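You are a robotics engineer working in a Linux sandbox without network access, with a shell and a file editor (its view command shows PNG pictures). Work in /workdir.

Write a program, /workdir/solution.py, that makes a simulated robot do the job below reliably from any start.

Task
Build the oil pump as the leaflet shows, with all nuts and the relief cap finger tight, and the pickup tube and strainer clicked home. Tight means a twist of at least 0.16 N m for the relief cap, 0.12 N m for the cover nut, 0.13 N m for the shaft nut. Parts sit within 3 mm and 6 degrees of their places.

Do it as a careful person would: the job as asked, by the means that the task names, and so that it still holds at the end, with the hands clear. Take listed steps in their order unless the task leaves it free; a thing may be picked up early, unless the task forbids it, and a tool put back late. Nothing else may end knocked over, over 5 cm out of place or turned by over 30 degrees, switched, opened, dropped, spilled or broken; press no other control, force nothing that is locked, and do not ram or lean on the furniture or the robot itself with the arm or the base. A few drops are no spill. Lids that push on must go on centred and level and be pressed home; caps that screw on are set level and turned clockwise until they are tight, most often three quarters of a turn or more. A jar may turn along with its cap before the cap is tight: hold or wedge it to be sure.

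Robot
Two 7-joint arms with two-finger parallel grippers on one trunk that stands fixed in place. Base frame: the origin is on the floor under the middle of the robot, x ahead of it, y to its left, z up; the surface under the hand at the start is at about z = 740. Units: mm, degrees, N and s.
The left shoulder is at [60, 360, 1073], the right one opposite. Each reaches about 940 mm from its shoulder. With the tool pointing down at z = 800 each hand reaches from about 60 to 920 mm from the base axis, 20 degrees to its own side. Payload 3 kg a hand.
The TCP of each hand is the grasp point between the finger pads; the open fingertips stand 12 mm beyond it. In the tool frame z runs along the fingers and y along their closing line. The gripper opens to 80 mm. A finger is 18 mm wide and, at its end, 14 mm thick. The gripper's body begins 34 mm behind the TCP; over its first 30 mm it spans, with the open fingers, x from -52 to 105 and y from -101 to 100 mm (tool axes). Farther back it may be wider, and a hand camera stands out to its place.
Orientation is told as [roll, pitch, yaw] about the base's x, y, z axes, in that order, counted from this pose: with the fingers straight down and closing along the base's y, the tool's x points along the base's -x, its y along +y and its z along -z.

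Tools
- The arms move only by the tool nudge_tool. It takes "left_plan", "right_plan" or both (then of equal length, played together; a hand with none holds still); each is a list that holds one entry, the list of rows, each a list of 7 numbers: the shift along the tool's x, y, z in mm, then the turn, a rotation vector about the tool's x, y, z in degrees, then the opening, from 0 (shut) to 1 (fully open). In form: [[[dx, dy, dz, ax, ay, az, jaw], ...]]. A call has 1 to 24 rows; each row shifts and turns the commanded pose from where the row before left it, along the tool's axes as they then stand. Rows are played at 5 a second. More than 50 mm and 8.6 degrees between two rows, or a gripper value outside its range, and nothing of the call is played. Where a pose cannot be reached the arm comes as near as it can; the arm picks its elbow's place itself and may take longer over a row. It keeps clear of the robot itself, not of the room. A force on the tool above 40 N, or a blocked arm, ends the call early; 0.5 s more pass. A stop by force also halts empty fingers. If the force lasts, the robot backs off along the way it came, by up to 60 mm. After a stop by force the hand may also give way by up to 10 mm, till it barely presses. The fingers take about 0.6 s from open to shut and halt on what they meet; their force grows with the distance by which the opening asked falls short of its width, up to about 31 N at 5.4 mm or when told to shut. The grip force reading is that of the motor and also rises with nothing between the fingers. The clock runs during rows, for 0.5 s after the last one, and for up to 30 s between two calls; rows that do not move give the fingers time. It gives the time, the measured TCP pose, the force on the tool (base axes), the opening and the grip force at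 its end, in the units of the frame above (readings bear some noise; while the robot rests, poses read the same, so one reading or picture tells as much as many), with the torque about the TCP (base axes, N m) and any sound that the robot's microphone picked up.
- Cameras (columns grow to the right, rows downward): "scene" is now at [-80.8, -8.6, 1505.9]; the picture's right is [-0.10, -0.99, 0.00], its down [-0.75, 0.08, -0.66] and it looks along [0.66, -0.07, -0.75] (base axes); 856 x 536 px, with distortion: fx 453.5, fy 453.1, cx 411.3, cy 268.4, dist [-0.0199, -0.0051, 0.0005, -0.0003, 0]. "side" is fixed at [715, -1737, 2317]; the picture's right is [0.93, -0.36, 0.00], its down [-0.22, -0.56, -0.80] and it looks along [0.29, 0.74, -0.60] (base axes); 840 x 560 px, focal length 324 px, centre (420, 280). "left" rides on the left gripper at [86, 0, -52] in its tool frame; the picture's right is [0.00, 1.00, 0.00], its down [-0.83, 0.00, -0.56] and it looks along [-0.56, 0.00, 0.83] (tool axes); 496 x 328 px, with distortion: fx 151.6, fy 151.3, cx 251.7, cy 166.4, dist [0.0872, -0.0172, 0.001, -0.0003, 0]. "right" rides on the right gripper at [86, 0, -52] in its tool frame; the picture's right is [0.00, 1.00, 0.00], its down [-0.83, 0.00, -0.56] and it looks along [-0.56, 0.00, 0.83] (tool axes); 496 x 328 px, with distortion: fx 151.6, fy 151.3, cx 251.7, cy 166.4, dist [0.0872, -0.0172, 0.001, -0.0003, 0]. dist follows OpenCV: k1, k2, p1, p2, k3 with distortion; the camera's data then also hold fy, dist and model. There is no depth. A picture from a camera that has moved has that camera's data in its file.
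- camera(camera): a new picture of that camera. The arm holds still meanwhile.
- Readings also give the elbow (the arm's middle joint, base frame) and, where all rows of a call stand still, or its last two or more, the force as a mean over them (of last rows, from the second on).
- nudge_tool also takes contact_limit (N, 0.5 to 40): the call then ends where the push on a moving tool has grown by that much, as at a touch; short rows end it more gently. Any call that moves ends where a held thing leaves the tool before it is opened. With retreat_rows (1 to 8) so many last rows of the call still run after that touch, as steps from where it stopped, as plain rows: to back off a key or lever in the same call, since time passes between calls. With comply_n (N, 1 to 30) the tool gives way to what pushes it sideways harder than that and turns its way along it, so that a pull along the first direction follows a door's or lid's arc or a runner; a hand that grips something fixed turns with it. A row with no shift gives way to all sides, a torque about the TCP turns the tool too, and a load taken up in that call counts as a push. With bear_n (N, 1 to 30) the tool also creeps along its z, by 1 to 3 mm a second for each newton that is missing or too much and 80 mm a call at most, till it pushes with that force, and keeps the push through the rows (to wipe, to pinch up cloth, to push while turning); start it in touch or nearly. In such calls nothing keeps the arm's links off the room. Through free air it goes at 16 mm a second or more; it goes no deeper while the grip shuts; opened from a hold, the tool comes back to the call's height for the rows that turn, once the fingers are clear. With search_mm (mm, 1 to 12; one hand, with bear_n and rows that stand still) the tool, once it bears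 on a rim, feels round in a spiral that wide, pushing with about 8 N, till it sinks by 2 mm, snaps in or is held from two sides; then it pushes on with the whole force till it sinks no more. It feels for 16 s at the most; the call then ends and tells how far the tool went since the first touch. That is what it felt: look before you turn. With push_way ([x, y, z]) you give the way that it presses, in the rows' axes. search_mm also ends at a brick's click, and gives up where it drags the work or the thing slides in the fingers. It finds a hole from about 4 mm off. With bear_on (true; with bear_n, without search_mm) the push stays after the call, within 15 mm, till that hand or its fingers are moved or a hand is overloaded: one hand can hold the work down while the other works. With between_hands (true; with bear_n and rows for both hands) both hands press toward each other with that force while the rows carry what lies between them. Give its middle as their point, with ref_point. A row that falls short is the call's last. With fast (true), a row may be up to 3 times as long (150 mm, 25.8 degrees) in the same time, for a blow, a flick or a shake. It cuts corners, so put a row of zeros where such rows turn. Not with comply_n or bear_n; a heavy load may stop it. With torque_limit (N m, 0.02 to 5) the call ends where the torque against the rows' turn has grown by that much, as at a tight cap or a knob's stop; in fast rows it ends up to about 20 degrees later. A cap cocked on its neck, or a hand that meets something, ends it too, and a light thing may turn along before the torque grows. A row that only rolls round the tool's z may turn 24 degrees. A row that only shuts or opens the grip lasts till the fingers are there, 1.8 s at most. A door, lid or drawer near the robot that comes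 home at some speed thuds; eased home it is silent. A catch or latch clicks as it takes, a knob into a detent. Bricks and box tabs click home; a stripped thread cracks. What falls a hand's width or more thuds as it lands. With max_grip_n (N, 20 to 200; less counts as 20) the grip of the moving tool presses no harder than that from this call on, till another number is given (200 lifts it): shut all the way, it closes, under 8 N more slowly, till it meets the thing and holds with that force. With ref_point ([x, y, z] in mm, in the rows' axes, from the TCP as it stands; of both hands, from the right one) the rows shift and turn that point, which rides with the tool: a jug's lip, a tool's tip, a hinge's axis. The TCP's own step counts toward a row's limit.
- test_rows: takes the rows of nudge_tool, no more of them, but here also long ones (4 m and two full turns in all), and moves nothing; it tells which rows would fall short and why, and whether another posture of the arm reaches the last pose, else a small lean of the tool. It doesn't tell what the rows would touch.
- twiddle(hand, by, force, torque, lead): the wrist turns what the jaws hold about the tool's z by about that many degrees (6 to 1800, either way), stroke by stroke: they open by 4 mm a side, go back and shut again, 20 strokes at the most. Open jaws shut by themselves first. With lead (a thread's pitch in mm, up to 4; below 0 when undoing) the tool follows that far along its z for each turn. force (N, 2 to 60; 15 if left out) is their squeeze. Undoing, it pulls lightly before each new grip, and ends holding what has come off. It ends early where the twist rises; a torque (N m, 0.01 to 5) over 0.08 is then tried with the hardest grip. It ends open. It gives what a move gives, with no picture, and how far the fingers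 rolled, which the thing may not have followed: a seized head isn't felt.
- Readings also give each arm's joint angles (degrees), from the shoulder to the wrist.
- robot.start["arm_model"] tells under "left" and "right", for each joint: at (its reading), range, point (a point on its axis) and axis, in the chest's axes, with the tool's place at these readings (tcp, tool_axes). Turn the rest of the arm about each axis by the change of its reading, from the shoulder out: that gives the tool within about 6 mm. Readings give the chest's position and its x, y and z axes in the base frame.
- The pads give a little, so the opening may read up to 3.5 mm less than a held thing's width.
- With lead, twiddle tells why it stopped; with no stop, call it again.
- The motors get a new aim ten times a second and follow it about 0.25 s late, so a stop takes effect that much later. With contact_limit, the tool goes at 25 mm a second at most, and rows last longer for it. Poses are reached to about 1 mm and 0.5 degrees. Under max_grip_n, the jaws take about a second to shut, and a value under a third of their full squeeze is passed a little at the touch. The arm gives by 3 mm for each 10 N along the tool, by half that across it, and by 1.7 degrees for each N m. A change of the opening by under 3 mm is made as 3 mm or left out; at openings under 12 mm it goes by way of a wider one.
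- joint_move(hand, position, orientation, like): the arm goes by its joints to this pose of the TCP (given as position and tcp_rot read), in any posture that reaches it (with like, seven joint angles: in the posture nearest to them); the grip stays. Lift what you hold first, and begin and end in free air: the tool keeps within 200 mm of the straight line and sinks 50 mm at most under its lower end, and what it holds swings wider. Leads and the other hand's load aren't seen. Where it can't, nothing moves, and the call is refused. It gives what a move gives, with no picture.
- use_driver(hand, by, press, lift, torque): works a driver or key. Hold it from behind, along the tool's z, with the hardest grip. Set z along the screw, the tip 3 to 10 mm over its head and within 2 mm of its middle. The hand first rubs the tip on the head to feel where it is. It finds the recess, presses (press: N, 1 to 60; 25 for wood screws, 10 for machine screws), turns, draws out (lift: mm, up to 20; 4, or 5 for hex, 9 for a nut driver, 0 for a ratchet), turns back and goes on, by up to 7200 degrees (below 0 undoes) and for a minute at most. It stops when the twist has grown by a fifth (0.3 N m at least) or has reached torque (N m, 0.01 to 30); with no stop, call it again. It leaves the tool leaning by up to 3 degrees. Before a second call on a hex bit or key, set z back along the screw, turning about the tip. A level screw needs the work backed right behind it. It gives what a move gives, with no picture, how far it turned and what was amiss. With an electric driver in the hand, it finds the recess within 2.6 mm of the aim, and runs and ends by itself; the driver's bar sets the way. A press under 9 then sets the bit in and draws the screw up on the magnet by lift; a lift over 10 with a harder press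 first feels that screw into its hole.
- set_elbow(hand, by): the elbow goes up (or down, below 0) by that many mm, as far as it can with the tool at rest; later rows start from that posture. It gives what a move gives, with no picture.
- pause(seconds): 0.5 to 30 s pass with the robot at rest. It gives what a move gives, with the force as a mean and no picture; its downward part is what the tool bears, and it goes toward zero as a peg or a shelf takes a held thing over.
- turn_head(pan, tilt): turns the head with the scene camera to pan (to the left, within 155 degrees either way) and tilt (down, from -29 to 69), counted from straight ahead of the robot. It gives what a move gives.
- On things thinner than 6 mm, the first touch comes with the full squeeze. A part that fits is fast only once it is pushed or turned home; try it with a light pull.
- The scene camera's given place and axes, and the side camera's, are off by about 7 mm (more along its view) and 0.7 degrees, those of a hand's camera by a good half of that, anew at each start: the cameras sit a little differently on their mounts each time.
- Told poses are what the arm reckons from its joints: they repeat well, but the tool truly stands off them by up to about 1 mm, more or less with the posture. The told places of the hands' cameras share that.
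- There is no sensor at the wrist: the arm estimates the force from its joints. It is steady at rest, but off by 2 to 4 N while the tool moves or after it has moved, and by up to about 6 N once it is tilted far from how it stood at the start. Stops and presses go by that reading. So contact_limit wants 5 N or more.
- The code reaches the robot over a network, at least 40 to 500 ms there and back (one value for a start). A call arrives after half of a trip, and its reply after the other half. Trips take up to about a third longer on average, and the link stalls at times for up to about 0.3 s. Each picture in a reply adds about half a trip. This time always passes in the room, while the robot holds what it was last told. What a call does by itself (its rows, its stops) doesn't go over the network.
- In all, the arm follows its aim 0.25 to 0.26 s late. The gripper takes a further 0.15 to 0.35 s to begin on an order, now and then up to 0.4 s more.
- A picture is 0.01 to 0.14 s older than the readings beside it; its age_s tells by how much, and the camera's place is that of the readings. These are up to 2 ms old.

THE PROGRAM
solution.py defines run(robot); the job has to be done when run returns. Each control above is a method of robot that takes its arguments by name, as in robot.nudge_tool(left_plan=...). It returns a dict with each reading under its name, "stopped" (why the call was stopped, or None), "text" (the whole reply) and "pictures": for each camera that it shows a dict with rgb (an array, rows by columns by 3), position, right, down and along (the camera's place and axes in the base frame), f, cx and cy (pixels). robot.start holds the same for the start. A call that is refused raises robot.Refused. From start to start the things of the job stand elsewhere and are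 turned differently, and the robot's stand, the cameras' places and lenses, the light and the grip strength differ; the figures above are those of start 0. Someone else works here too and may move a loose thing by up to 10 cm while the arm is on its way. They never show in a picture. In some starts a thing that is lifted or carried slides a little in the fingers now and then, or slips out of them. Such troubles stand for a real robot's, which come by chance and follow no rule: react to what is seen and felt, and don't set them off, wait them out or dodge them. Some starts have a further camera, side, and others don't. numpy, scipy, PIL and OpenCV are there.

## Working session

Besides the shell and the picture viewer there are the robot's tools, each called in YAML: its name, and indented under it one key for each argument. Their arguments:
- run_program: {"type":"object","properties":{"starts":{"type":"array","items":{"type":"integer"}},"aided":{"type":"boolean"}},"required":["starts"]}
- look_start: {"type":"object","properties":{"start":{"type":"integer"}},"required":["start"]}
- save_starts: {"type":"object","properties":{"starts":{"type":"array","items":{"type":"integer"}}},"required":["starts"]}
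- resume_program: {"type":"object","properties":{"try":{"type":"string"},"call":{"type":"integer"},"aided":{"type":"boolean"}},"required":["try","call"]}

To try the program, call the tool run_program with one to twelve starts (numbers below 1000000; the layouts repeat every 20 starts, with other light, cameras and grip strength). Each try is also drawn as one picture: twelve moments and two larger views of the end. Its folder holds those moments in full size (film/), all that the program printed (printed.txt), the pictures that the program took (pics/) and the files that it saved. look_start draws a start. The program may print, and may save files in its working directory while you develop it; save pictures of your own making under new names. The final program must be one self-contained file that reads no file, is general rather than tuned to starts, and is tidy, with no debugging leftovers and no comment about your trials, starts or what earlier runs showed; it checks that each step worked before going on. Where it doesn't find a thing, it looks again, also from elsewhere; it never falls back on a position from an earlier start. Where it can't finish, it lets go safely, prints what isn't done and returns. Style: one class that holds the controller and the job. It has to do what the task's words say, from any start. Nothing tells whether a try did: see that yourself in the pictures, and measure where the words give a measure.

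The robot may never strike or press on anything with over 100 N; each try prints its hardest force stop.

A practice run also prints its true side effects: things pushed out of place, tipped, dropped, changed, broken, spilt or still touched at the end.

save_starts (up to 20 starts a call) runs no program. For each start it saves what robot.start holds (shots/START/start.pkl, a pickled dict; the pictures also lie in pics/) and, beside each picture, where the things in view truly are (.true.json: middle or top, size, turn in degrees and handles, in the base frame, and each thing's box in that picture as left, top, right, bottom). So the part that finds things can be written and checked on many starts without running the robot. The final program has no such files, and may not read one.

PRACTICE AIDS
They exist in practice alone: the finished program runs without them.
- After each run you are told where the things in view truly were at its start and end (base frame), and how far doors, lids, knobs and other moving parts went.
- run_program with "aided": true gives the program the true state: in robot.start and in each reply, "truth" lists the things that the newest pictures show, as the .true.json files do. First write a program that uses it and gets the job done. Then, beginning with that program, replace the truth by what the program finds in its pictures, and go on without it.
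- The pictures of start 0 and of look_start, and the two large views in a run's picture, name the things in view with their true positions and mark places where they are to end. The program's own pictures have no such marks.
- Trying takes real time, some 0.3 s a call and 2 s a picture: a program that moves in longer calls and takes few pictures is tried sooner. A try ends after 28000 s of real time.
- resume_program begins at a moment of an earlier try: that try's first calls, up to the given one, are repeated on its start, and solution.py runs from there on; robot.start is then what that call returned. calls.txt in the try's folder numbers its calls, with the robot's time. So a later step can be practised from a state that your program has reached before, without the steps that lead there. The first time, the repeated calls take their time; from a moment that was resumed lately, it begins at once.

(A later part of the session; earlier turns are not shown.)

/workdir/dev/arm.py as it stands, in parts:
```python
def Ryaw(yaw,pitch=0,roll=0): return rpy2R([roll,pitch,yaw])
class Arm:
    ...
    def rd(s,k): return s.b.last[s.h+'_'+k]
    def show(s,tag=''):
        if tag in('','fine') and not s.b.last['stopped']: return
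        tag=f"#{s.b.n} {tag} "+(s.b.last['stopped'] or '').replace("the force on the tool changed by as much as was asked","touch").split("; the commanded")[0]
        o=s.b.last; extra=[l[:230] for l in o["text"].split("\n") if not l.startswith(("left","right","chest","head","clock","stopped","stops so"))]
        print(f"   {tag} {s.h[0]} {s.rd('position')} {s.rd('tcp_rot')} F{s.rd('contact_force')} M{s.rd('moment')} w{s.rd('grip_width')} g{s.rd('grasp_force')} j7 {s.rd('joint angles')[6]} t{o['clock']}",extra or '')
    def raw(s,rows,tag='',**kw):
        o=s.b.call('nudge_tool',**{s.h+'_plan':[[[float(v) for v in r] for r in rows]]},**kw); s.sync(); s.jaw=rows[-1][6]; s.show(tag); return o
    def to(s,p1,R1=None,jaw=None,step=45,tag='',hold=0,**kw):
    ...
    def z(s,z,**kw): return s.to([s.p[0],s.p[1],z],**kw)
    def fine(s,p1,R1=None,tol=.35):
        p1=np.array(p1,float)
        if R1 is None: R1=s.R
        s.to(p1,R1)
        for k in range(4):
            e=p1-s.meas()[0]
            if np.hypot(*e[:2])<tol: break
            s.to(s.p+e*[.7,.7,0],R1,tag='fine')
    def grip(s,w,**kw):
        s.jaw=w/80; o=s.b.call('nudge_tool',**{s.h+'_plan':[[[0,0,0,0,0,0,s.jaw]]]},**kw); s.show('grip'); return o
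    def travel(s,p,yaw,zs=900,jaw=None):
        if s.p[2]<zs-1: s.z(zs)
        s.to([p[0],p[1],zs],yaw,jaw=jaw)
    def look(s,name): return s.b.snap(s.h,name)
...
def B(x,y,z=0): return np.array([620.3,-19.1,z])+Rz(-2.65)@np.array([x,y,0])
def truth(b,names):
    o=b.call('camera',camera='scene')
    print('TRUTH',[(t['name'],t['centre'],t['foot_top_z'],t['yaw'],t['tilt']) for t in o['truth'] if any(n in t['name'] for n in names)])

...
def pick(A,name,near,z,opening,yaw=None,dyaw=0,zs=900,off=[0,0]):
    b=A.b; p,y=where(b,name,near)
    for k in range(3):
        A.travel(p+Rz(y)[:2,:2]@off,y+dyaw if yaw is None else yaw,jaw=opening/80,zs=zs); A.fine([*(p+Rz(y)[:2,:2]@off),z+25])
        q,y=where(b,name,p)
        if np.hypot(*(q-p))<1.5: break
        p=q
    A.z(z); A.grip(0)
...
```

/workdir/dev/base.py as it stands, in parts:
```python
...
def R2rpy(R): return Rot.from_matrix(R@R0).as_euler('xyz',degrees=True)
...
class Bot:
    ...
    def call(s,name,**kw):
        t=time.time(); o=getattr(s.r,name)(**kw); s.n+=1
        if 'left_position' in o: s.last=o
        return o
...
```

View /workdir/v/a.png

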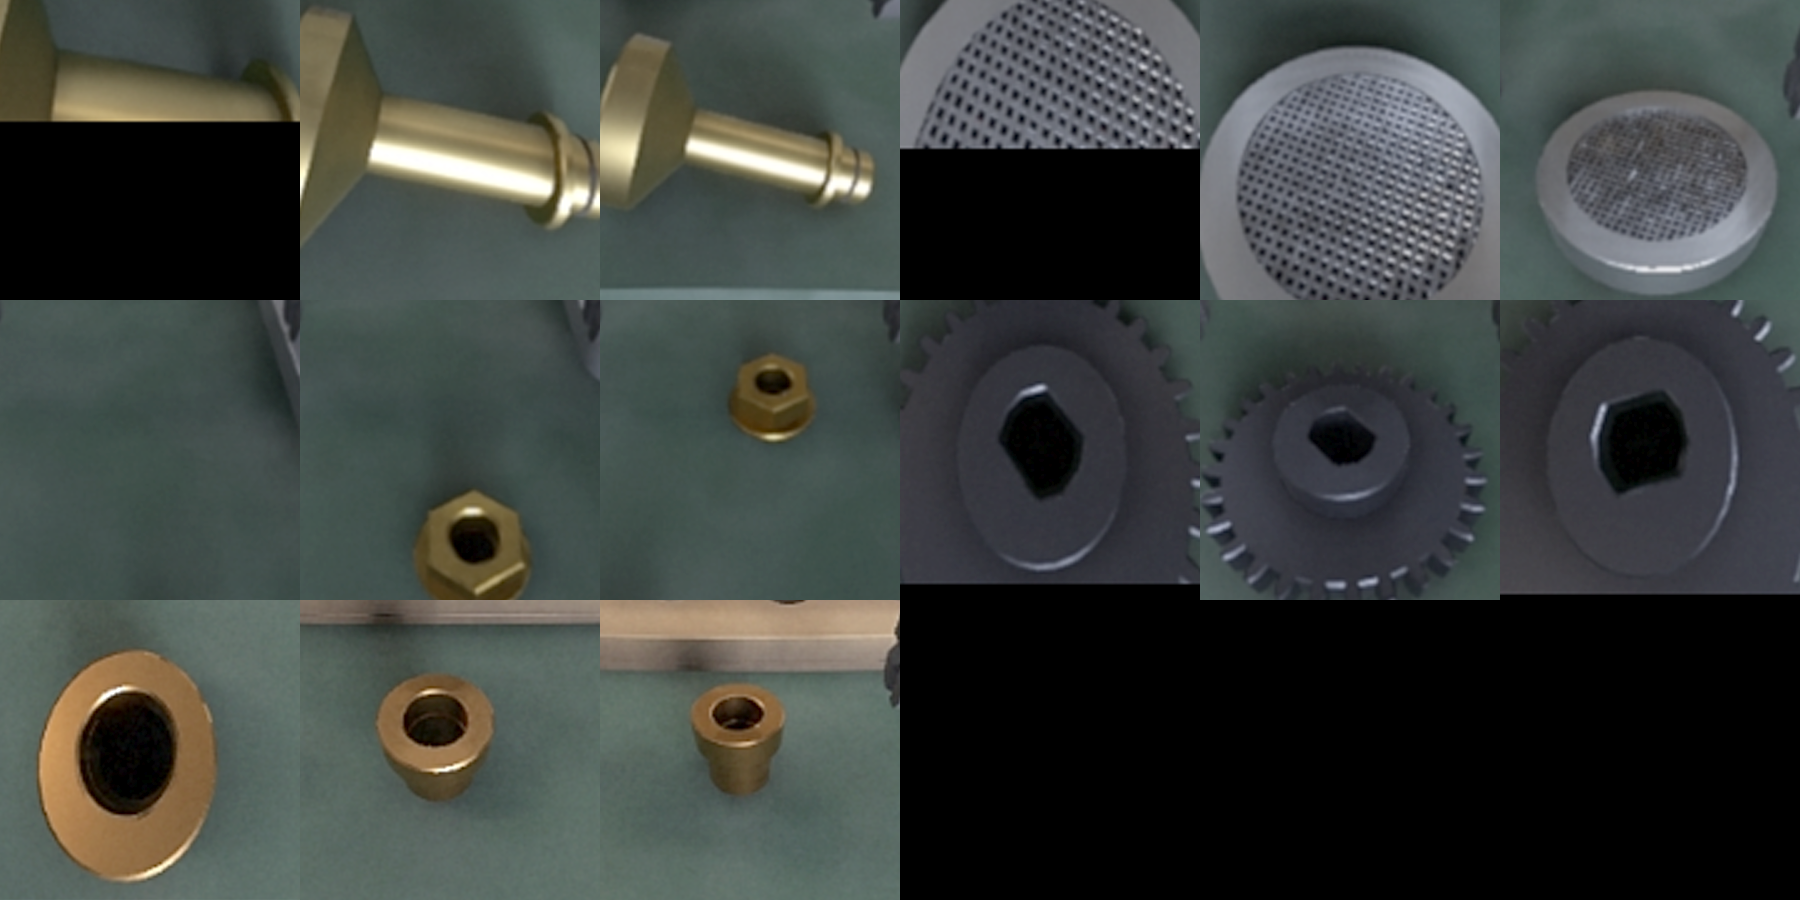

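View /workdir/runs/008_start0/film.png

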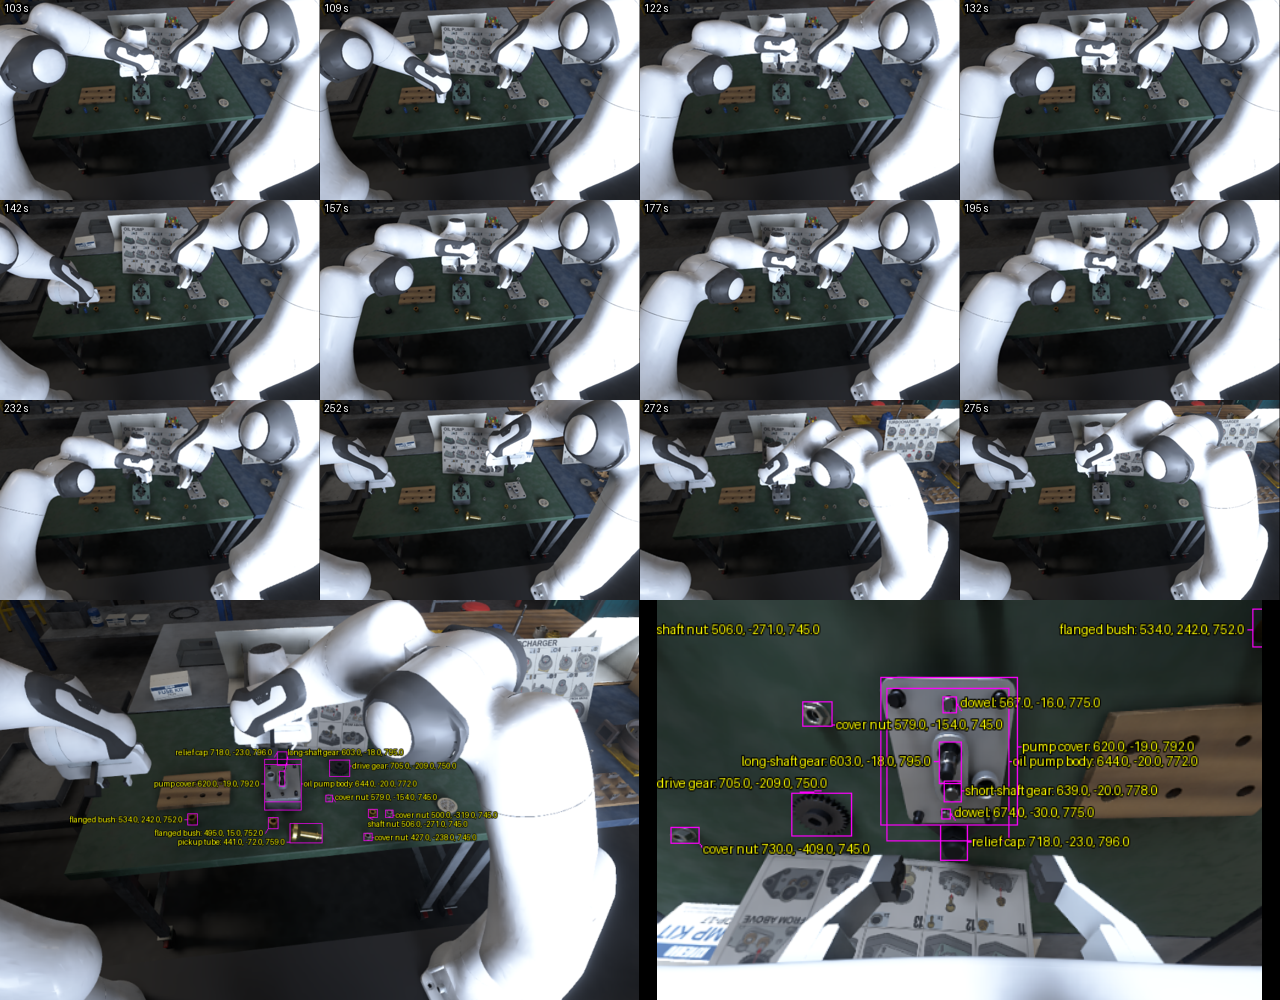

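```bash
cd /workdir; cat > dev/e7.py <<'E'
def run(robot):
    b=Bot(robot); b.call('pause',seconds=.5); L=Arm(b,'left'); R=Arm(b,'right'); R.jaw=.9
    pick(R,'flanged bush',[495,15],768,45,yaw=0); R.look('b0')
    R.travel(B(-17.5,0),-2.65); R.fine(B(-17.5,0,882)); R.look('b1')
    R.to([*R.p[:2],808],step=2,contact_limit=8,tag='insert'); R.look('b2'); truth(b,['bush'])
    R.grip(36); R.z(900); truth(b,['bush'])
    R.travel([560,-300],0)
    pick(L,'flanged bush',[534,242],768,45,yaw=0)
    L.travel(B(17.5,0),-2.65); L.fine(B(17.5,0,846)); L.look('b3')
    L.to([*L.p[:2],808],step=2,contact_limit=8,tag='insert'); L.look('b4'); truth(b,['bush'])
    L.grip(36); L.z(900); truth(b,['bush']); L.travel([560,400],0)
    pick(R,'cover nut',[500,-319],755.5,36,dyaw=30); R.look('n0')
    R.z(790); R.look('n1')
    # nut (-57,-39): shaft direction 44.6 -> closing line 75..195 -> yaw -15..105
    R.travel(B(-57,-39),100-2.65,zs=880); R.fine(B(-57,-39,824)); R.look('n2')
    R.to([*R.p[:2],800],step=1,contact_limit=6,tag='insert'); R.look('n3'); truth(b,['cover nut'])
    R.raw([[0,0,0,0,0,0,0]]*2+[[0,0,0,0,0,22,0]]*5,bear_n=8,torque_limit=.3,tag='turn')
    truth(b,['cover nut']); R.grip(27); truth(b,['cover nut']); R.look('n4')
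E
cat dev/base.py dev/arm.py dev/e7.py > solution.py
```

```text
(no output)
```

resume_program:
  try: "runs/008_start0"
  call: 226
  aided: true

```text
start 0: the program ran to its end; ended at 351 s after 74 calls; force stops 0; side effects: none; picture: runs/009_start0/film.png
truly, at the start (base frame, mm): oil pump body middle [644.0, -20.0, 772.0], turned -3.0 degrees; dowel middle [624.0, 322.0, 765.0], turned -90.0 degrees; dowel middle [624.0, 272.0, 765.0], turned -90.0 degrees; long-shaft gear middle [680.0, 83.0, 790.0], turned 29.0 degrees; short-shaft gear middle [807.0, 189.0, 773.0], turned 51.0 degrees; relief plunger middle [594.0, 75.0, 753.0], turned -53.0 degrees; relief spring middle [533.0, 302.0, 758.0], turned 26.0 degrees; pump cover middle [629.0, -358.0, 752.0], turned 2.0 degrees; flanged bush middle [534.0, 242.0, 752.0], turned -78.0 degrees; flanged bush middle [495.0, 15.0, 752.0], turned 108.0 degrees; drive gear middle [705.0, -209.0, 750.0], turned -137.0 degrees; relief cap middle [545.0, 399.0, 755.0], turned -17.0 degrees; cover nut middle [500.0, -319.0, 745.0], turned 27.0 degrees; cover nut middle [427.0, -238.0, 745.0], turned 17.0 degrees; cover nut middle [579.0, -154.0, 745.0], turned 108.0 degrees; cover nut middle [730.0, -409.0, 745.0], turned -167.0 degrees
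truly, at the end (base frame, mm): oil pump body middle [644.0, -20.0, 772.0], turned -3.0 degrees; dowel middle [567.0, -16.0, 775.0], turned -93.0 degrees; long-shaft gear middle [603.0, -18.0, 795.0], turned 1.0 degrees; pump cover middle [620.0, -19.0, 792.0], turned -3.0 degrees; flanged bush middle [639.0, -20.0, 799.0], turned -81.0 degrees; flanged bush middle [603.0, -18.0, 799.0], turned 105.0 degrees; drive gear middle [705.0, -209.0, 750.0], turned -137.0 degrees; relief cap middle [718.0, -23.0, 796.0], turned 32.0 degrees; cover nut middle [500.0, -319.0, 745.0], turned 27.0 degrees; cover nut middle [427.0, -238.0, 745.0], turned 17.0 degrees; cover nut middle [562.0, -55.0, 804.0], turned -42.0 degrees; cover nut middle [730.0, -409.0, 745.0], turned -167.0 degrees; shaft nut middle [506.0, -271.0, 745.0], turned 149.0 degrees; pickup tube middle [441.0, -72.0, 759.0], turned -80.0 degrees; strainer middle [505.0, -496.0, 746.0], turned -112.0 degrees; parts block middle [655.0, 247.0, 747.0], turned -90.0 degrees
 242.0, 752.0], [740.0, 765.0], -78.0, 0), ('flanged bush', [603.0, -18.0, 799.0], [787.0, 812.0], 105.0, 1)]
   #21 grip  r [603.3, -18.3, 814.4] [0.2, -0.1, -2.7] F[-0.3, -0.8, 0.8] M[0.13, -0.13, 0.08] w35.6 g0.0 j7 30.3 t297.9 
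TRUTH [('flanged bush', [534.0, 242.0, 752.0], [740.0, 765.0], -78.0, 0), ('flanged bush', [603.0, -18.0, 799.0], [786.0, 811.0], 105.0, 0)]
at flanged bush [534.0, 242.0, 752.0] -78.0
at flanged bush [534.0, 242.0, 752.0] -78.0
   #31 grip  l [533.9, 242.2, 768.0] [0.1, 0.0, -0.1] F[2.0, -0.4, 0.5] M[0.09, 0.21, 0.13] w25.0 g30.9 j7 17.7 t307.2 
   #38 insert stopped in row 19 (left hand): touch l [638.4, -19.8, 816.6] [0.2, -0.3, -3.1] F[-0.3, 0.0, 1.7] M[0.05, -0.14, 0.04] w25.0 g31.0 j7 35.6 t317.8 
TRUTH [('flanged bush', [638.0, -20.0, 801.0], [788.0, 814.0], -81.0, 0), ('flanged bush', [603.0, -18.0, 799.0], [786.0, 811.0], 105.0, 0)]
   #41 grip  l [638.4, -19.8, 816.7] [0.2, -0.3, -3.1] F[-0.9, 0.1, 1.5] M[0.03, -0.12, 0.06] w35.9 g0.0 j7 35.6 t319.1 
TRUTH [('flanged bush', [639.0, -20.0, 799.0], [786.0, 811.0], -81.0, 0), ('flanged bush', [603.0, -18.0, 799.0], [786.0, 811.0], 105.0, 0)]
at cover nut [500.0, -319.0, 745.0] 27.0
at cover nut [427.0, -238.0, 745.0] 17.0
at cover nut [579.0, -154.0, 745.0] 108.0
at cover nut [579.0, -154.0, 745.0] 108.0
   #58 grip  r [578.7, -154.2, 755.4] [0.2, 0.2, 137.9] F[1.2, 1.3, 0.1] M[-0.26, 0.09, -0.04] w15.6 g31.3 j7 -117.1 t337.8 
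   #67 insert stopped in row 11 (right hand): touch r [562.3, -55.6, 814.7] [0.1, 0.1, 97.2] F[1.8, -0.3, 2.5] M[-0.01, 0.12, 0.04] w15.6 g31.2 j7 -69.3 t346.3 
TRUTH [('cover nut', [500.0, -319.0, 745.0], [740.0, 751.0], 27.0, 0), ('cover nut', [427.0, -238.0, 745.0], [740.0, 751.0], 17.0, 0), ('cover nut', [562.0, -55.0, 805.0], [799.0, 810.0], 68.0, 0), ('cover nut', [730.0, -409.0, 745.0], [740.0, 751.0], -167.0, 0)]
   #70 turn  r [561.7, -54.9, 814.4] [0.1, 0.0, -12.5] F[1.4, 0.7, 7.6] M[-0.09, 0.17, 0.09] w15.6 g31.5 j7 28.3 t349.0 
TRUTH [('cover nut', [500.0, -319.0, 745.0], [740.0, 751.0], 27.0, 0), ('cover nut', [427.0, -238.0, 745.0], [740.0, 751.0], 17.0, 0), ('cover nut', [562.0, -55.0, 804.0], [799.0, 810.0], -42.0, 0)]
   #72 grip  r [561.7, -54.9, 814.4] [0.0, 0.0, -12.5] F[2.0, -0.5, 2.0] M[-0.05, 0.14, 0.09] w27.6 g0.0 j7 28.3 t350.5 
TRUTH [('cover nut', [500.0, -319.0, 745.0], [740.0, 751.0], 27.0, 0), ('cover nut', [427.0, -238.0, 745.0], [740.0, 751.0], 17.0, 0), ('cover nut', [562.0, -55.0, 804.0], [799.0, 810.0], -42.0, 0)]
```

```bash
cd /workdir; tail -3 runs/009_start0/calls.txt; cat > dev/e8.py <<'E'
def nutz(b):
    o=b.call('camera',camera='right'); print('  NUT',[(t['centre'],t['foot_top_z'],t['yaw'],t['tilt']) for t in o['truth'] if t['name']=='cover nut' and t['centre'][2]>770])
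def run(robot):
    b=Bot(robot); b.call('pause',seconds=.5); L=Arm(b,'left'); R=Arm(b,'right')
    j=27/80
    def T(rows,tag,**kw):
        t=time.time(); c=b.last['clock']
        try: R.raw(rows,tag=tag,**kw)
        except robot.Refused as e: print('refused',e)
        print('   real',round(time.time()-t,1),'sim',round(b.last['clock']-c,1)); nutz(b)
    T([[0,0,0,0,0,-23,j]]*5,'back 115')
    nutz(b)
    one=[[0,0,0,0,0,0,0]]+[[0,0,.1,0,0,24,0]]*5+[[0,0,0,0,0,0,j]]+[[0,0,0,0,0,-24,j]]*5
    T(one*2,'two strokes')
    T(one*2,'two strokes tq',torque_limit=.3)
    one=[[0,0,0,0,0,0,0]]+[[0,0,.25,0,0,60,0]]*2+[[0,0,0,0,0,0,j]]+[[0,0,0,0,0,-60,j]]*2
    T(one*2,'two fast strokes',fast=True)
    one=[[0,0,0,0,0,0,0]]+[[0,0,.25,0,0,60,0]]*2+[[0,0,0,0,0,0,0],[0,0,0,0,0,0,j]]+[[0,0,0,0,0,-60,j]]*2+[[0,0,0,0,0,0,j]]
    T(one*2,'two fast strokes w zero',fast=True)
E
cat dev/base.py dev/arm.py dev/e8.py > solution.py
```

```text
298 350.5 s nudge_tool
299 350.6 s camera
300 350.8 s camera
```

resume_program:
  try: "runs/009_start0"
  call: 300
  aided: true

```text
start 0: the program ran to its end; ended at 369 s after 12 calls; force stops 0; side effects: none; picture: runs/010_start0/film.png
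truly, at the start (base frame, mm): oil pump body middle [644.0, -20.0, 772.0], turned -3.0 degrees; dowel middle [624.0, 322.0, 765.0], turned -90.0 degrees; dowel middle [624.0, 272.0, 765.0], turned -90.0 degrees; long-shaft gear middle [680.0, 83.0, 790.0], turned 29.0 degrees; short-shaft gear middle [807.0, 189.0, 773.0], turned 51.0 degrees; relief plunger middle [594.0, 75.0, 753.0], turned -53.0 degrees; relief spring middle [533.0, 302.0, 758.0], turned 26.0 degrees; pump cover middle [629.0, -358.0, 752.0], turned 2.0 degrees; flanged bush middle [534.0, 242.0, 752.0], turned -78.0 degrees; flanged bush middle [495.0, 15.0, 752.0], turned 108.0 degrees; drive gear middle [705.0, -209.0, 750.0], turned -137.0 degrees; relief cap middle [545.0, 399.0, 755.0], turned -17.0 degrees; cover nut middle [500.0, -319.0, 745.0], turned 27.0 degrees; cover nut middle [427.0, -238.0, 745.0], turned 17.0 degrees; cover nut middle [579.0, -154.0, 745.0], turned 108.0 degrees; cover nut middle [730.0, -409.0, 745.0], turned -167.0 degrees
truly, at the end (base frame, mm): oil pump body middle [644.0, -20.0, 772.0], turned -2.0 degrees; dowel middle [674.0, -30.0, 775.0], turned -93.0 degrees; dowel middle [567.0, -17.0, 775.0], turned -93.0 degrees; short-shaft gear middle [638.0, -20.0, 778.0], turned 48.0 degrees; pump cover middle [620.0, -19.0, 792.0], turned -3.0 degrees; flanged bush middle [639.0, -20.0, 799.0], turned -81.0 degrees; flanged bush middle [603.0, -18.0, 799.0], turned 105.0 degrees; drive gear middle [705.0, -209.0, 750.0], turned -137.0 degrees; relief cap middle [718.0, -23.0, 796.0], turned 32.0 degrees; cover nut middle [500.0, -319.0, 745.0], turned 27.0 degrees; cover nut middle [427.0, -238.0, 745.0], turned 17.0 degrees; cover nut middle [562.0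, -56.0, 802.0], turned -149.0 degrees; cover nut middle [730.0, -409.0, 745.0], turned -167.0 degrees; shaft nut middle [506.0, -271.0, 745.0], turned 149.0 degrees; pickup tube middle [441.0, -72.0, 759.0], turned -80.0 degrees; strainer middle [505.0, -496.0, 746.0], turned -112.0 degrees
   #2 back 115  r [561.7, -55.8, 811.8] [0.0, 0.4, 102.5] F[0.7, -2.8, -0.7] M[0.19, 0.01, -0.03] w27.6 g0.1 j7 -71.8 t353.5 
   real 0.5 sim 1.6
  NUT [([562.0, -55.0, 804.0], [799.0, 810.0], -42.0, 0)]
  NUT [([562.0, -55.0, 804.0], [799.0, 810.0], -42.0, 0)]
   #5 two strokes  r [561.5, -55.7, 811.1] [0.0, 0.3, 102.8] F[-0.3, 2.1, 1.1] M[-0.24, -0.07, 0.09] w27.0 g0.1 j7 -72.2 t361.1 
   real 5.8 sim 7.6
  NUT [([562.0, -55.0, 803.0], [798.0, 809.0], 88.0, 0)]
   #7 two strokes tq  r [561.8, -56.3, 809.4] [0.2, 0.2, 102.3] F[0.3, 1.3, 0.7] M[-0.09, -0.06, 0.09] w27.0 g0.0 j7 -71.8 t368.6 
   real 5.4 sim 7.5
  NUT [([562.0, -56.0, 802.0], [797.0, 808.0], -149.0, 0)]
refused row 2 steps farther than a row can; nothing moved
   real 0.1 sim 0.0
  NUT [([562.0, -56.0, 802.0], [797.0, 808.0], -149.0, 0)]
refused row 2 steps farther than a row can; nothing moved
   real 0.1 sim 0.0
  NUT [([562.0, -56.0, 802.0], [797.0, 808.0], -149.0, 0)]
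```

```bash
cd /workdir; cat > dev/e9.py <<'E'
def nutz(b):
    o=b.call('camera',camera='right'); print('  NUT',[(t['centre'],t['foot_top_z'],t['yaw'],t['tilt']) for t in o['truth'] if (t['name']=='cover nut' and t['centre'][2]>770) or 'body' in t['name']])
def run(robot):
    b=Bot(robot); b.call('pause',seconds=.5); L=Arm(b,'left'); R=Arm(b,'right')
    j=27/80
    R.fine(B(-57,-39,813),Ryaw(102.3))
    one=[[0,0,0,0,0,0,0]]+[[0,0,.1,0,0,24,0]]*5+[[0,0,0,0,0,0,j]]+[[0,0,0,0,0,-24,j]]*5
    for k in range(10):
        o=R.raw(one*2,tag='two',torque_limit=.25); nutz(b)
        if o['stopped']: break
    b.call('pause',seconds=1); R.show('rest')
    R.grip(27); b.call('pause',seconds=1); R.show('open'); nutz(b)
    R.to(R.p,102.3-60*0); R.to(R.p,100)
    R.grip(0)
    for k in range(14):
        R.raw([[0,0,0,0,0,3,0]]+[[0,0,0,0,0,0,0]]*2,tag='inc')
    nutz(b)
E
cat dev/base.py dev/arm.py dev/e9.py > solution.py; tail -2 runs/010_start0/calls.txt
```

```text
309 368.9 s camera
310 369.1 s camera
```

resume_program:
  try: "runs/010_start0"
  call: 308
  aided: true

```text
start 0: the program ran to its end; ended at 416 s after 31 calls; force stops 0; side effects: lube nut2 is still touched; picture: runs/011_start0/film.png
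truly, at the start (base frame, mm): oil pump body middle [644.0, -20.0, 772.0], turned -3.0 degrees; dowel middle [624.0, 322.0, 765.0], turned -90.0 degrees; dowel middle [624.0, 272.0, 765.0], turned -90.0 degrees; long-shaft gear middle [680.0, 83.0, 790.0], turned 29.0 degrees; short-shaft gear middle [807.0, 189.0, 773.0], turned 51.0 degrees; relief plunger middle [594.0, 75.0, 753.0], turned -53.0 degrees; relief spring middle [533.0, 302.0, 758.0], turned 26.0 degrees; pump cover middle [629.0, -358.0, 752.0], turned 2.0 degrees; flanged bush middle [534.0, 242.0, 752.0], turned -78.0 degrees; flanged bush middle [495.0, 15.0, 752.0], turned 108.0 degrees; drive gear middle [705.0, -209.0, 750.0], turned -137.0 degrees; relief cap middle [545.0, 399.0, 755.0], turned -17.0 degrees; cover nut middle [500.0, -319.0, 745.0], turned 27.0 degrees; cover nut middle [427.0, -238.0, 745.0], turned 17.0 degrees; cover nut middle [579.0, -154.0, 745.0], turned 108.0 degrees; cover nut middle [730.0, -409.0, 745.0], turned -167.0 degrees
truly, at the end (base frame, mm): oil pump body middle [644.0, -20.0, 772.0], turned -2.0 degrees; dowel middle [674.0, -30.0, 775.0], turned -93.0 degrees; long-shaft gear middle [603.0, -18.0, 795.0], turned 1.0 degrees; pump cover middle [620.0, -19.0, 792.0], turned -3.0 degrees; flanged bush middle [603.0, -18.0, 799.0], turned 105.0 degrees; drive gear middle [705.0, -209.0, 750.0], turned -137.0 degrees; relief cap middle [718.0, -23.0, 796.0], turned 32.0 degrees; cover nut middle [500.0, -319.0, 745.0], turned 27.0 degrees; cover nut middle [427.0, -238.0, 745.0], turned 17.0 degrees; cover nut middle [562.0, -56.0, 800.0], turned -91.0 degrees; shaft nut middle [506.0, -271.0, 745.0], turned 149.0 degrees; pickup tube middle [441.0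, -72.0, 759.0], turned -80.0 degrees; strainer middle [505.0, -496.0, 746.0], turned -112.0 degrees; parts block middle [655.0, 247.0, 747.0], turned -90.0 degrees; leaflet middle [904.0, -128.0, 873.0], turned -101.0 degrees
, [740.0, 803.0], -2.0, 0), ([562.0, -56.0, 800.0], [794.0, 805.0], -48.0, 0)]
   #10 rest  r [561.4, -55.4, 811.0] [0.0, -0.1, -16.1] F[2.4, 0.2, -0.2] M[-0.02, 0.36, 0.13] w27.6 g0.0 j7 31.6 t390.9 
   #11 grip  r [561.4, -55.5, 811.0] [0.0, -0.1, -16.1] F[2.4, 0.2, -0.2] M[-0.03, 0.36, 0.12] w27.6 g0.1 j7 31.6 t391.7 
   #12 open  r [561.4, -55.5, 811.0] [0.0, -0.1, -16.1] F[2.4, 0.3, -0.2] M[-0.04, 0.37, 0.12] w27.6 g0.0 j7 31.6 t393.3 
  NUT [([644.0, -20.0, 772.0], [740.0, 803.0], -2.0, 0), ([562.0, -56.0, 800.0], [794.0, 805.0], -48.0, 0)]
   #16 grip  r [562.2, -56.0, 810.9] [0.1, 0.0, 99.9] F[2.0, -0.2, 1.2] M[-0.07, 0.09, -0.01] w15.6 g30.8 j7 -69.4 t399.1 
   #17 inc  r [562.1, -56.0, 810.9] [0.1, 0.1, 97.0] F[3.0, -3.1, 0.2] M[0.03, 0.06, 0.03] w15.6 g30.8 j7 -66.8 t400.3 
   #18 inc  r [562.1, -56.0, 810.9] [0.0, -0.2, 93.8] F[0.4, -0.1, 0.2] M[-0.11, 0.0, 0.0] w15.6 g31.2 j7 -64.2 t401.5 
   #19 inc  r [562.1, -56.0, 810.9] [0.0, -0.2, 91.2] F[2.3, 2.0, 0.7] M[-0.26, 0.24, 0.04] w15.6 g31.4 j7 -61.9 t402.7 
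   #20 inc  r [562.1, -56.0, 810.9] [0.0, -0.1, 87.8] F[-0.2, -3.1, 1.6] M[-0.01, -0.01, 0.03] w15.6 g31.0 j7 -58.9 t403.9 
   #21 inc  r [562.0, -56.0, 810.9] [0.0, -0.1, 84.8] F[0.0, -0.3, -0.2] M[-0.03, -0.01, -0.01] w15.6 g30.9 j7 -56.2 t405.1 
   #22 inc  r [562.0, -56.0, 810.9] [0.0, -0.2, 82.0] F[-0.2, 0.1, -1.0] M[-0.05, -0.03, -0.03] w15.6 g30.5 j7 -53.8 t406.2 
   #23 inc  r [562.0, -56.0, 810.8] [0.1, -0.1, 78.9] F[0.2, -4.5, 0.7] M[0.16, 0.07, 0.0] w15.6 g31.2 j7 -51.0 t407.4 
   #24 inc  r [562.0, -56.0, 810.8] [0.1, -0.1, 76.1] F[1.5, -1.5, 0.0] M[0.11, 0.15, -0.04] w15.6 g31.0 j7 -48.5 t408.6 
   #25 inc  r [562.0, -56.0, 810.8] [0.1, -0.2, 72.9] F[0.1, 0.1, 1.3] M[-0.04, -0.03, -0.02] w15.6 g31.1 j7 -45.7 t409.8 
   #26 inc  r [561.9, -56.0, 810.8] [0.1, -0.2, 70.0] F[1.5, -0.6, 0.4] M[0.02, 0.12, -0.05] w15.6 g30.9 j7 -43.1 t411.0 
   #27 inc  r [561.9, -56.0, 810.8] [0.1, -0.1, 66.8] F[1.1, -3.0, 1.6] M[-0.01, 0.15, -0.05] w15.6 g31.0 j7 -41.3 t412.2 
   #28 inc  r [561.9, -56.0, 810.8] [0.0, -0.1, 63.9] F[2.5, -0.8, -1.2] M[-0.01, 0.26, -0.04] w15.6 g31.0 j7 -38.8 t413.4 
   #29 inc  r [561.9, -56.0, 810.8] [0.0, -0.1, 61.2] F[2.4, -1.1, 0.4] M[0.09, 0.26, -0.07] w15.6 g31.2 j7 -36.4 t414.6 
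   #30 inc  r [561.8, -55.9, 810.8] [0.0, -0.1, 57.9] F[-0.2, -0.5, 1.4] M[-0.03, -0.01, -0.02] w15.6 g30.8 j7 -33.5 t415.8 
  NUT [([644.0, -20.0, 772.0], [740.0, 803.0], -2.0, 0), ([562.0, -56.0, 800.0], [794.0, 805.0], -91.0, 0)]
```

```bash
cd /workdir; cut -c1-250 runs/011_start0/printed.txt
```

```text
   #4 two  r [562.0, -55.9, 813.0] [-0.2, -0.3, 102.7] F[1.1, 0.9, -0.1] M[-0.18, 0.12, 0.02] w27.6 g0.0 j7 -72.6 t378.7 
  NUT [([644.0, -20.0, 772.0], [740.0, 803.0], -2.0, 0), ([562.0, -56.0, 801.0], [796.0, 807.0], -48.0, 0)]
   #6 two  r [561.4, -55.7, 811.4] [-0.2, 0.2, 102.9] F[1.0, 1.2, 0.6] M[-0.14, 0.13, -0.07] w27.3 g0.0 j7 -72.4 t386.0 
  NUT [([644.0, -20.0, 772.0], [740.0, 803.0], -2.0, 0), ([562.0, -56.0, 800.0], [795.0, 806.0], 73.0, 0)]
   #8 two stopped in row 8 (right hand): the torque grew by the amount asked r [561.4, -55.5, 811.1] [0.0, -0.1, -16.1] F[2.4, 0.0, -0.3] M[-0.02, 0.38, 0.12] w27.6 g0.1 j7 31.6 t389.2 
  NUT [([644.0, -20.0, 772.0], [740.0, 803.0], -2.0, 0), ([562.0, -56.0, 800.0], [794.0, 805.0], -48.0, 0)]
   #10 rest  r [561.4, -55.4, 811.0] [0.0, -0.1, -16.1] F[2.4, 0.2, -0.2] M[-0.02, 0.36, 0.13] w27.6 g0.0 j7 31.6 t390.9 
   #11 grip  r [561.4, -55.5, 811.0] [0.0, -0.1, -16.1] F[2.4, 0.2, -0.2] M[-0.03, 0.36, 0.12] w27.6 g0.1 j7 31.6 t391.7 
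   #12 open  r [561.4, -55.5, 811.0] [0.0, -0.1, -16.1] F[2.4, 0.3, -0.2] M[-0.04, 0.37, 0.12] w27.6 g0.0 j7 31.6 t393.3 
  NUT [([644.0, -20.0, 772.0], [740.0, 803.0], -2.0, 0), ([562.0, -56.0, 800.0], [794.0, 805.0], -48.0, 0)]
   #16 grip  r [562.2, -56.0, 810.9] [0.1, 0.0, 99.9] F[2.0, -0.2, 1.2] M[-0.07, 0.09, -0.01] w15.6 g30.8 j7 -69.4 t399.1 
   #17 inc  r [562.1, -56.0, 810.9] [0.1, 0.1, 97.0] F[3.0, -3.1, 0.2] M[0.03, 0.06, 0.03] w15.6 g30.8 j7 -66.8 t400.3 
   #18 inc  r [562.1, -56.0, 810.9] [0.0, -0.2, 93.8] F[0.4, -0.1, 0.2] M[-0.11, 0.0, 0.0] w15.6 g31.2 j7 -64.2 t401.5 
   #19 inc  r [562.1, -56.0, 810.9] [0.0, -0.2, 91.2] F[2.3, 2.0, 0.7] M[-0.26, 0.24, 0.04] w15.6 g31.4 j7 -61.9 t402.7 
   #20 inc  r [562.1, -56.0, 810.9] [0.0, -0.1, 87.8] F[-0.2, -3.1, 1.6] M[-0.01, -0.01, 0.03] w15.6 g31.0 j7 -58.9 t403.9 
   #21 inc  r [562.0, -56.0, 810.9] [0.0, -0.1, 84.8] F[0.0, -0.3, -0.2] M[-0.03, -0.01, -0.01] w15.6 g30.9 j7 -56.2 t405.1 
   #22 inc  r [562.0, -56.0, 810.9] [0.0, -0.2, 82.0] F[-0.2, 0.1, -1.0] M[-0.05, -0.03, -0.03] w15.6 g30.5 j7 -53.8 t406.2 
   #23 inc  r [562.0, -56.0, 810.8] [0.1, -0.1, 78.9] F[0.2, -4.5, 0.7] M[0.16, 0.07, 0.0] w15.6 g31.2 j7 -51.0 t407.4 
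   #24 inc  r [562.0, -56.0, 810.8] [0.1, -0.1, 76.1] F[1.5, -1.5, 0.0] M[0.11, 0.15, -0.04] w15.6 g31.0 j7 -48.5 t408.6 
   #25 inc  r [562.0, -56.0, 810.8] [0.1, -0.2, 72.9] F[0.1, 0.1, 1.3] M[-0.04, -0.03, -0.02] w15.6 g31.1 j7 -45.7 t409.8 
   #26 inc  r [561.9, -56.0, 810.8] [0.1, -0.2, 70.0] F[1.5, -0.6, 0.4] M[0.02, 0.12, -0.05] w15.6 g30.9 j7 -43.1 t411.0 
   #27 inc  r [561.9, -56.0, 810.8] [0.1, -0.1, 66.8] F[1.1, -3.0, 1.6] M[-0.01, 0.15, -0.05] w15.6 g31.0 j7 -41.3 t412.2 
   #28 inc  r [561.9, -56.0, 810.8] [0.0, -0.1, 63.9] F[2.5, -0.8, -1.2] M[-0.01, 0.26, -0.04] w15.6 g31.0 j7 -38.8 t413.4 
   #29 inc  r [561.9, -56.0, 810.8] [0.0, -0.1, 61.2] F[2.4, -1.1, 0.4] M[0.09, 0.26, -0.07] w15.6 g31.2 j7 -36.4 t414.6 
   #30 inc  r [561.8, -55.9, 810.8] [0.0, -0.1, 57.9] F[-0.2, -0.5, 1.4] M[-0.03, -0.01, -0.02] w15.6 g30.8 j7 -33.5 t415.8 
  NUT [([644.0, -20.0, 772.0], [740.0, 803.0], -2.0, 0), ([562.0, -56.0, 800.0], [794.0, 805.0], -91.0, 0)]
```

```bash
cd /workdir; cat > dev/e10.py <<'E'
def nutz(b):
    o=b.call('camera',camera='right'); print('  NUT',[(t['centre'],t['foot_top_z'],t['yaw'],t['tilt']) for t in o['truth'] if (t['name']=='cover nut' and t['centre'][2]>770) or 'body' in t['name']])
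def run(robot):
    b=Bot(robot); b.call('pause',seconds=.5); L=Arm(b,'left'); R=Arm(b,'right')
    j=27/80
    R.raw([[0,0,0,0,0,19,0]]*4)
    one=[[0,0,0,0,0,0,j]]+[[0,0,0,0,0,-24,j]]*5+[[0,0,0,0,0,0,0]]+[[0,0,.1,0,0,24,0]]*5
    for k in range(14):
        o=R.raw(one,tag='one',torque_limit=.35); nutz(b)
        if o['stopped'] and R.rd('grip_width')<22: break
    b.call('pause',seconds=1); R.show('rest')
    R.grip(27); b.call('pause',seconds=1); R.show('open'); nutz(b)
    y=R2rpy(R.R)[2]
    R.to(R.p,y+60 if y<42 else y)
    R.grip(0)
    for k in range(16):
        R.raw([[0,0,0,0,0,2,0]]+[[0,0,0,0,0,0,0]]*2,tag='inc'); 
        if k%3==2: nutz(b)
    nutz(b)
E
cat dev/base.py dev/arm.py dev/e10.py > solution.py; tail -2 runs/011_start0/calls.txt
```

```text
338 415.8 s nudge_tool
339 415.9 s camera
```

resume_program:
  try: "runs/011_start0"
  call: 339
  aided: true

```text
start 0: the program ran to its end; ended at 486 s after 48 calls; force stops 0; side effects: lube nut2 is still touched; picture: runs/012_start0/film.png
truly, at the start (base frame, mm): oil pump body middle [644.0, -20.0, 772.0], turned -3.0 degrees; dowel middle [624.0, 322.0, 765.0], turned -90.0 degrees; dowel middle [624.0, 272.0, 765.0], turned -90.0 degrees; long-shaft gear middle [680.0, 83.0, 790.0], turned 29.0 degrees; short-shaft gear middle [807.0, 189.0, 773.0], turned 51.0 degrees; relief plunger middle [594.0, 75.0, 753.0], turned -53.0 degrees; relief spring middle [533.0, 302.0, 758.0], turned 26.0 degrees; pump cover middle [629.0, -358.0, 752.0], turned 2.0 degrees; flanged bush middle [534.0, 242.0, 752.0], turned -78.0 degrees; flanged bush middle [495.0, 15.0, 752.0], turned 108.0 degrees; drive gear middle [705.0, -209.0, 750.0], turned -137.0 degrees; relief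 cap middle [545.0, 399.0, 755.0], turned -17.0 degrees; cover nut middle [500.0, -319.0, 745.0], turned 27.0 degrees; cover nut middle [427.0, -238.0, 745.0], turned 17.0 degrees; cover nut middle [579.0, -154.0, 745.0], turned 108.0 degrees; cover nut middle [730.0, -409.0, 745.0], turned -167.0 degrees
truly, at the end (base frame, mm): oil pump body middle [644.0, -20.0, 772.0], turned -3.0 degrees; long-shaft gear middle [603.0, -18.0, 795.0], turned 1.0 degrees; short-shaft gear middle [638.0, -20.0, 778.0], turned 48.0 degrees; pump cover middle [620.0, -19.0, 792.0], turned -3.0 degrees; flanged bush middle [638.0, -20.0, 799.0], turned -81.0 degrees; flanged bush middle [603.0, -18.0, 799.0], turned 105.0 degrees; drive gear middle [705.0, -209.0, 750.0], turned -137.0 degrees; relief cap middle [718.0, -23.0, 796.0], turned 32.0 degrees; cover nut middle [500.0, -319.0, 745.0], turned 27.0 degrees; cover nut middle [427.0, -238.0, 745.0], turned 17.0 degrees; cover nut middle [562.0, -56.0, 796.0], turned 47.0 degrees; shaft nut middle [506.0, -271.0, 745.0], turned 149.0 degrees; pickup tube middle [441.0, -72.0, 759.0], turned -80.0 degrees; strainer middle [505.0, -496.0, 746.0], turned -112.0 degrees; parts block middle [655.0, 247.0, 747.0], turned -90.0 degrees; leaflet middle [904.0, -128.0, 873.0], turned -101.0 degrees
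[-0.13, 0.15, 0.35] w15.6 g31.2 j7 -46.1 t467.4 
   #28 inc  r [561.8, -55.4, 807.5] [0.0, 0.3, 70.6] F[0.4, 1.7, 0.0] M[-0.15, -0.05, 0.24] w15.9 g30.9 j7 -44.1 t468.6 
   #29 inc  r [561.8, -55.4, 807.4] [0.0, 0.3, 68.6] F[0.9, 0.7, 0.6] M[-0.05, 0.04, 0.19] w16.1 g31.0 j7 -42.4 t469.8 
  NUT [([644.0, -20.0, 772.0], [740.0, 803.0], -3.0, 0), ([562.0, -56.0, 796.0], [790.0, 801.0], 48.0, 0)]
   #31 inc  r [561.8, -55.4, 807.4] [0.0, 0.3, 66.6] F[2.2, 1.2, 0.7] M[-0.04, 0.17, 0.15] w16.4 g31.2 j7 -40.7 t471.1 
   #32 inc  r [561.8, -55.4, 807.4] [0.0, 0.3, 64.6] F[1.5, 0.8, 1.3] M[-0.09, 0.05, 0.21] w16.4 g30.6 j7 -38.9 t472.3 
   #33 inc  r [561.8, -55.4, 807.4] [0.0, 0.3, 62.5] F[2.2, -1.6, 0.4] M[0.2, 0.14, 0.17] w16.6 g31.0 j7 -37.1 t473.4 
  NUT [([644.0, -20.0, 772.0], [740.0, 803.0], -3.0, 0), ([562.0, -56.0, 796.0], [790.0, 801.0], 47.0, 0)]
   #35 inc  r [561.9, -55.3, 807.4] [0.0, 0.2, 60.5] F[2.5, -0.3, 1.5] M[-0.03, 0.14, 0.18] w16.9 g30.9 j7 -35.4 t474.8 
   #36 inc  r [561.9, -55.3, 807.4] [0.0, 0.2, 58.4] F[2.3, -0.2, -0.2] M[-0.04, 0.09, 0.29] w16.9 g30.7 j7 -33.5 t476.0 
   #37 inc  r [561.9, -55.3, 807.4] [0.0, 0.2, 56.5] F[2.0, -0.2, 1.3] M[-0.08, 0.09, 0.22] w17.2 g30.7 j7 -31.8 t477.2 
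  NUT [([644.0, -20.0, 772.0], [740.0, 803.0], -3.0, 0), ([562.0, -56.0, 796.0], [790.0, 801.0], 47.0, 0)]
   #39 inc  r [561.9, -55.3, 807.4] [0.0, 0.2, 54.4] F[1.4, 0.4, 0.6] M[0.01, 0.07, 0.23] w17.2 g30.6 j7 -30.0 t478.5 
   #40 inc  r [561.9, -55.3, 807.4] [0.1, 0.2, 52.6] F[-0.1, 0.4, 0.6] M[-0.14, -0.2, 0.11] w17.2 g30.9 j7 -28.4 t479.7 
   #41 inc  r [561.9, -55.3, 807.4] [0.1, 0.2, 50.4] F[2.1, -2.4, -1.7] M[0.22, 0.07, 0.19] w17.4 g31.1 j7 -26.5 t480.9 
  NUT [([644.0, -20.0, 772.0], [740.0, 803.0], -3.0, 0), ([562.0, -56.0, 796.0], [790.0, 801.0], 47.0, 0)]
   #43 inc  r [562.0, -55.3, 807.4] [0.1, 0.2, 48.5] F[0.7, -1.5, -0.6] M[0.1, -0.11, 0.16] w17.4 g31.1 j7 -24.9 t482.2 
   #44 inc  r [562.0, -55.3, 807.5] [0.1, 0.2, 46.5] F[1.0, -1.0, 1.1] M[0.09, -0.09, 0.09] w17.4 g31.1 j7 -23.1 t483.4 
   #45 inc  r [562.0, -55.3, 807.5] [0.1, 0.2, 44.4] F[1.8, -2.2, 0.9] M[0.09, -0.07, 0.04] w17.4 g30.7 j7 -21.3 t484.6 
  NUT [([644.0, -20.0, 772.0], [740.0, 803.0], -3.0, 0), ([562.0, -56.0, 796.0], [790.0, 801.0], 47.0, 0)]
   #47 inc  r [562.0, -55.3, 807.5] [0.1, 0.2, 42.4] F[1.2, -0.9, 0.4] M[-0.03, -0.1, 0.07] w17.4 g30.9 j7 -19.5 t485.9 
  NUT [([644.0, -20.0, 772.0], [740.0, 803.0], -3.0, 0), ([562.0, -56.0, 796.0], [790.0, 801.0], 47.0, 0)]
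```

```bash
cd /workdir; cut -c1-250 runs/012_start0/printed.txt | head -30
```

```text
   #3 one  r [562.0, -55.6, 812.2] [0.2, -0.2, -18.4] F[4.1, -0.8, 1.1] M[-0.06, 0.16, 0.02] w15.1 g30.8 j7 33.7 t423.1 
  NUT [([644.0, -20.0, 772.0], [740.0, 803.0], -2.0, 0), ([562.0, -56.0, 799.0], [793.0, 804.0], 72.0, 0)]
   #5 one  r [562.4, -55.6, 811.5] [0.2, -0.1, -18.3] F[3.5, -0.2, 0.7] M[0.06, 0.02, 0.01] w15.1 g31.3 j7 33.0 t427.5 
  NUT [([644.0, -20.0, 772.0], [740.0, 803.0], -2.0, 0), ([562.0, -56.0, 798.0], [793.0, 804.0], -48.0, 0)]
   #7 one  r [562.4, -55.6, 811.0] [0.1, -0.3, -18.5] F[4.1, 0.7, -0.7] M[-0.09, 0.02, 0.04] w15.1 g31.0 j7 34.2 t431.8 
  NUT [([644.0, -20.0, 772.0], [740.0, 803.0], -2.0, 0), ([562.0, -56.0, 798.0], [792.0, 803.0], -169.0, 0)]
   #9 one  r [562.1, -55.7, 809.8] [0.1, 0.0, -18.2] F[0.2, -0.4, 3.2] M[-0.03, 0.11, 0.07] w15.1 g30.9 j7 33.3 t436.7 
  NUT [([644.0, -20.0, 772.0], [740.0, 803.0], -2.0, 0), ([562.0, -56.0, 797.0], [792.0, 803.0], 72.0, 0)]
   #11 one  r [562.2, -55.4, 808.7] [0.3, -0.2, -18.5] F[3.8, 2.7, 1.0] M[-0.24, 0.16, 0.01] w15.1 g30.9 j7 33.9 t440.8 
  NUT [([644.0, -20.0, 772.0], [740.0, 803.0], -2.0, 0), ([562.0, -56.0, 797.0], [791.0, 802.0], -48.0, 0)]
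   #13 one  r [562.0, -55.3, 808.2] [0.1, -0.1, -18.3] F[-0.6, 0.2, -1.3] M[-0.06, 0.01, 0.04] w15.1 g31.5 j7 33.4 t445.1 
  NUT [([644.0, -20.0, 772.0], [740.0, 803.0], -2.0, 0), ([562.0, -56.0, 796.0], [791.0, 802.0], -168.0, 0)]
   #15 one  r [561.9, -55.5, 807.5] [0.2, -0.2, -18.2] F[5.8, 0.5, 0.8] M[0.03, 0.35, 0.15] w15.1 g30.5 j7 33.7 t449.2 
  NUT [([644.0, -20.0, 772.0], [740.0, 803.0], -2.0, 0), ([562.0, -56.0, 796.0], [790.0, 801.0], 72.0, 0)]
   #17 one  r [561.1, -55.1, 807.8] [0.2, 0.0, -18.2] F[-1.8, -1.7, 2.2] M[0.09, 0.22, 0.0] w17.2 g30.8 j7 33.3 t453.6 
  NUT [([644.0, -20.0, 772.0], [740.0, 803.0], -2.0, 0), ([562.0, -56.0, 796.0], [790.0, 801.0], 49.0, 0)]
   #19 one stopped in row 12 (right hand): the torque grew by the amount asked r [561.8, -55.6, 807.3] [0.1, -0.1, 14.5] F[0.2, 0.5, 0.0] M[-0.24, 0.07, 0.13] w15.6 g31.2 j7 4.4 t458.1 
  NUT [([644.0, -20.0, 772.0], [740.0, 803.0], -2.0, 0), ([562.0, -56.0, 796.0], [790.0, 801.0], 49.0, 0)]
   #21 rest  r [561.8, -55.6, 807.3] [0.1, -0.1, 14.5] F[0.2, 0.1, -0.7] M[-0.4, 0.13, 0.21] w15.6 g30.7 j7 4.4 t459.9 
   #22 grip  r [561.7, -55.6, 807.3] [0.1, -0.1, 14.0] F[0.6, 0.6, -1.9] M[-0.27, 0.09, -0.03] w27.6 g0.1 j7 4.9 t461.1 
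   #23 open  r [561.8, -55.6, 807.3] [0.1, -0.1, 14.0] F[0.5, 0.5, -1.6] M[-0.27, 0.08, -0.03] w27.6 g0.0 j7 4.9 t462.6 
  NUT [([644.0, -20.0, 772.0], [740.0, 803.0], -2.0, 0), ([562.0, -56.0, 796.0], [790.0, 801.0], 48.0, 0)]
   #26 grip  r [561.7, -55.6, 807.5] [0.0, 0.3, 74.4] F[2.7, -1.5, -0.4] M[0.12, 0.25, 0.28] w15.6 g30.7 j7 -46.6 t466.2 
   #27 inc  r [561.7, -55.5, 807.5] [0.0, 0.3, 72.8] F[2.5, 0.0, 0.4] M[-0.13, 0.15, 0.35] w15.6 g31.2 j7 -46.1 t467.4 
   #28 inc  r [561.8, -55.4, 807.5] [0.0, 0.3, 70.6] F[0.4, 1.7, 0.0] M[-0.15, -0.05, 0.24] w15.9 g30.9 j7 -44.1 t468.6 
   #29 inc  r [561.8, -55.4, 807.4] [0.0, 0.3, 68.6] F[0.9, 0.7, 0.6] M[-0.05, 0.04, 0.19] w16.1 g31.0 j7 -42.4 t469.8 
  NUT [([644.0, -20.0, 772.0], [740.0, 803.0], -3.0, 0), ([562.0, -56.0, 796.0], [790.0, 801.0], 48.0, 0)]
   #31 inc  r [561.8, -55.4, 807.4] [0.0, 0.3, 66.6] F[2.2, 1.2, 0.7] M[-0.04, 0.17, 0.15] w16.4 g31.2 j7 -40.7 t471.1 
   #32 inc  r [561.8, -55.4, 807.4] [0.0, 0.3, 64.6] F[1.5, 0.8, 1.3] M[-0.09, 0.05, 0.21] w16.4 g30.6 j7 -38.9 t472.3 
   #33 inc  r [561.8, -55.4, 807.4] [0.0, 0.3, 62.5] F[2.2, -1.6, 0.4] M[0.2, 0.14, 0.17] w16.6 g31.0 j7 -37.1 t473.4 
```

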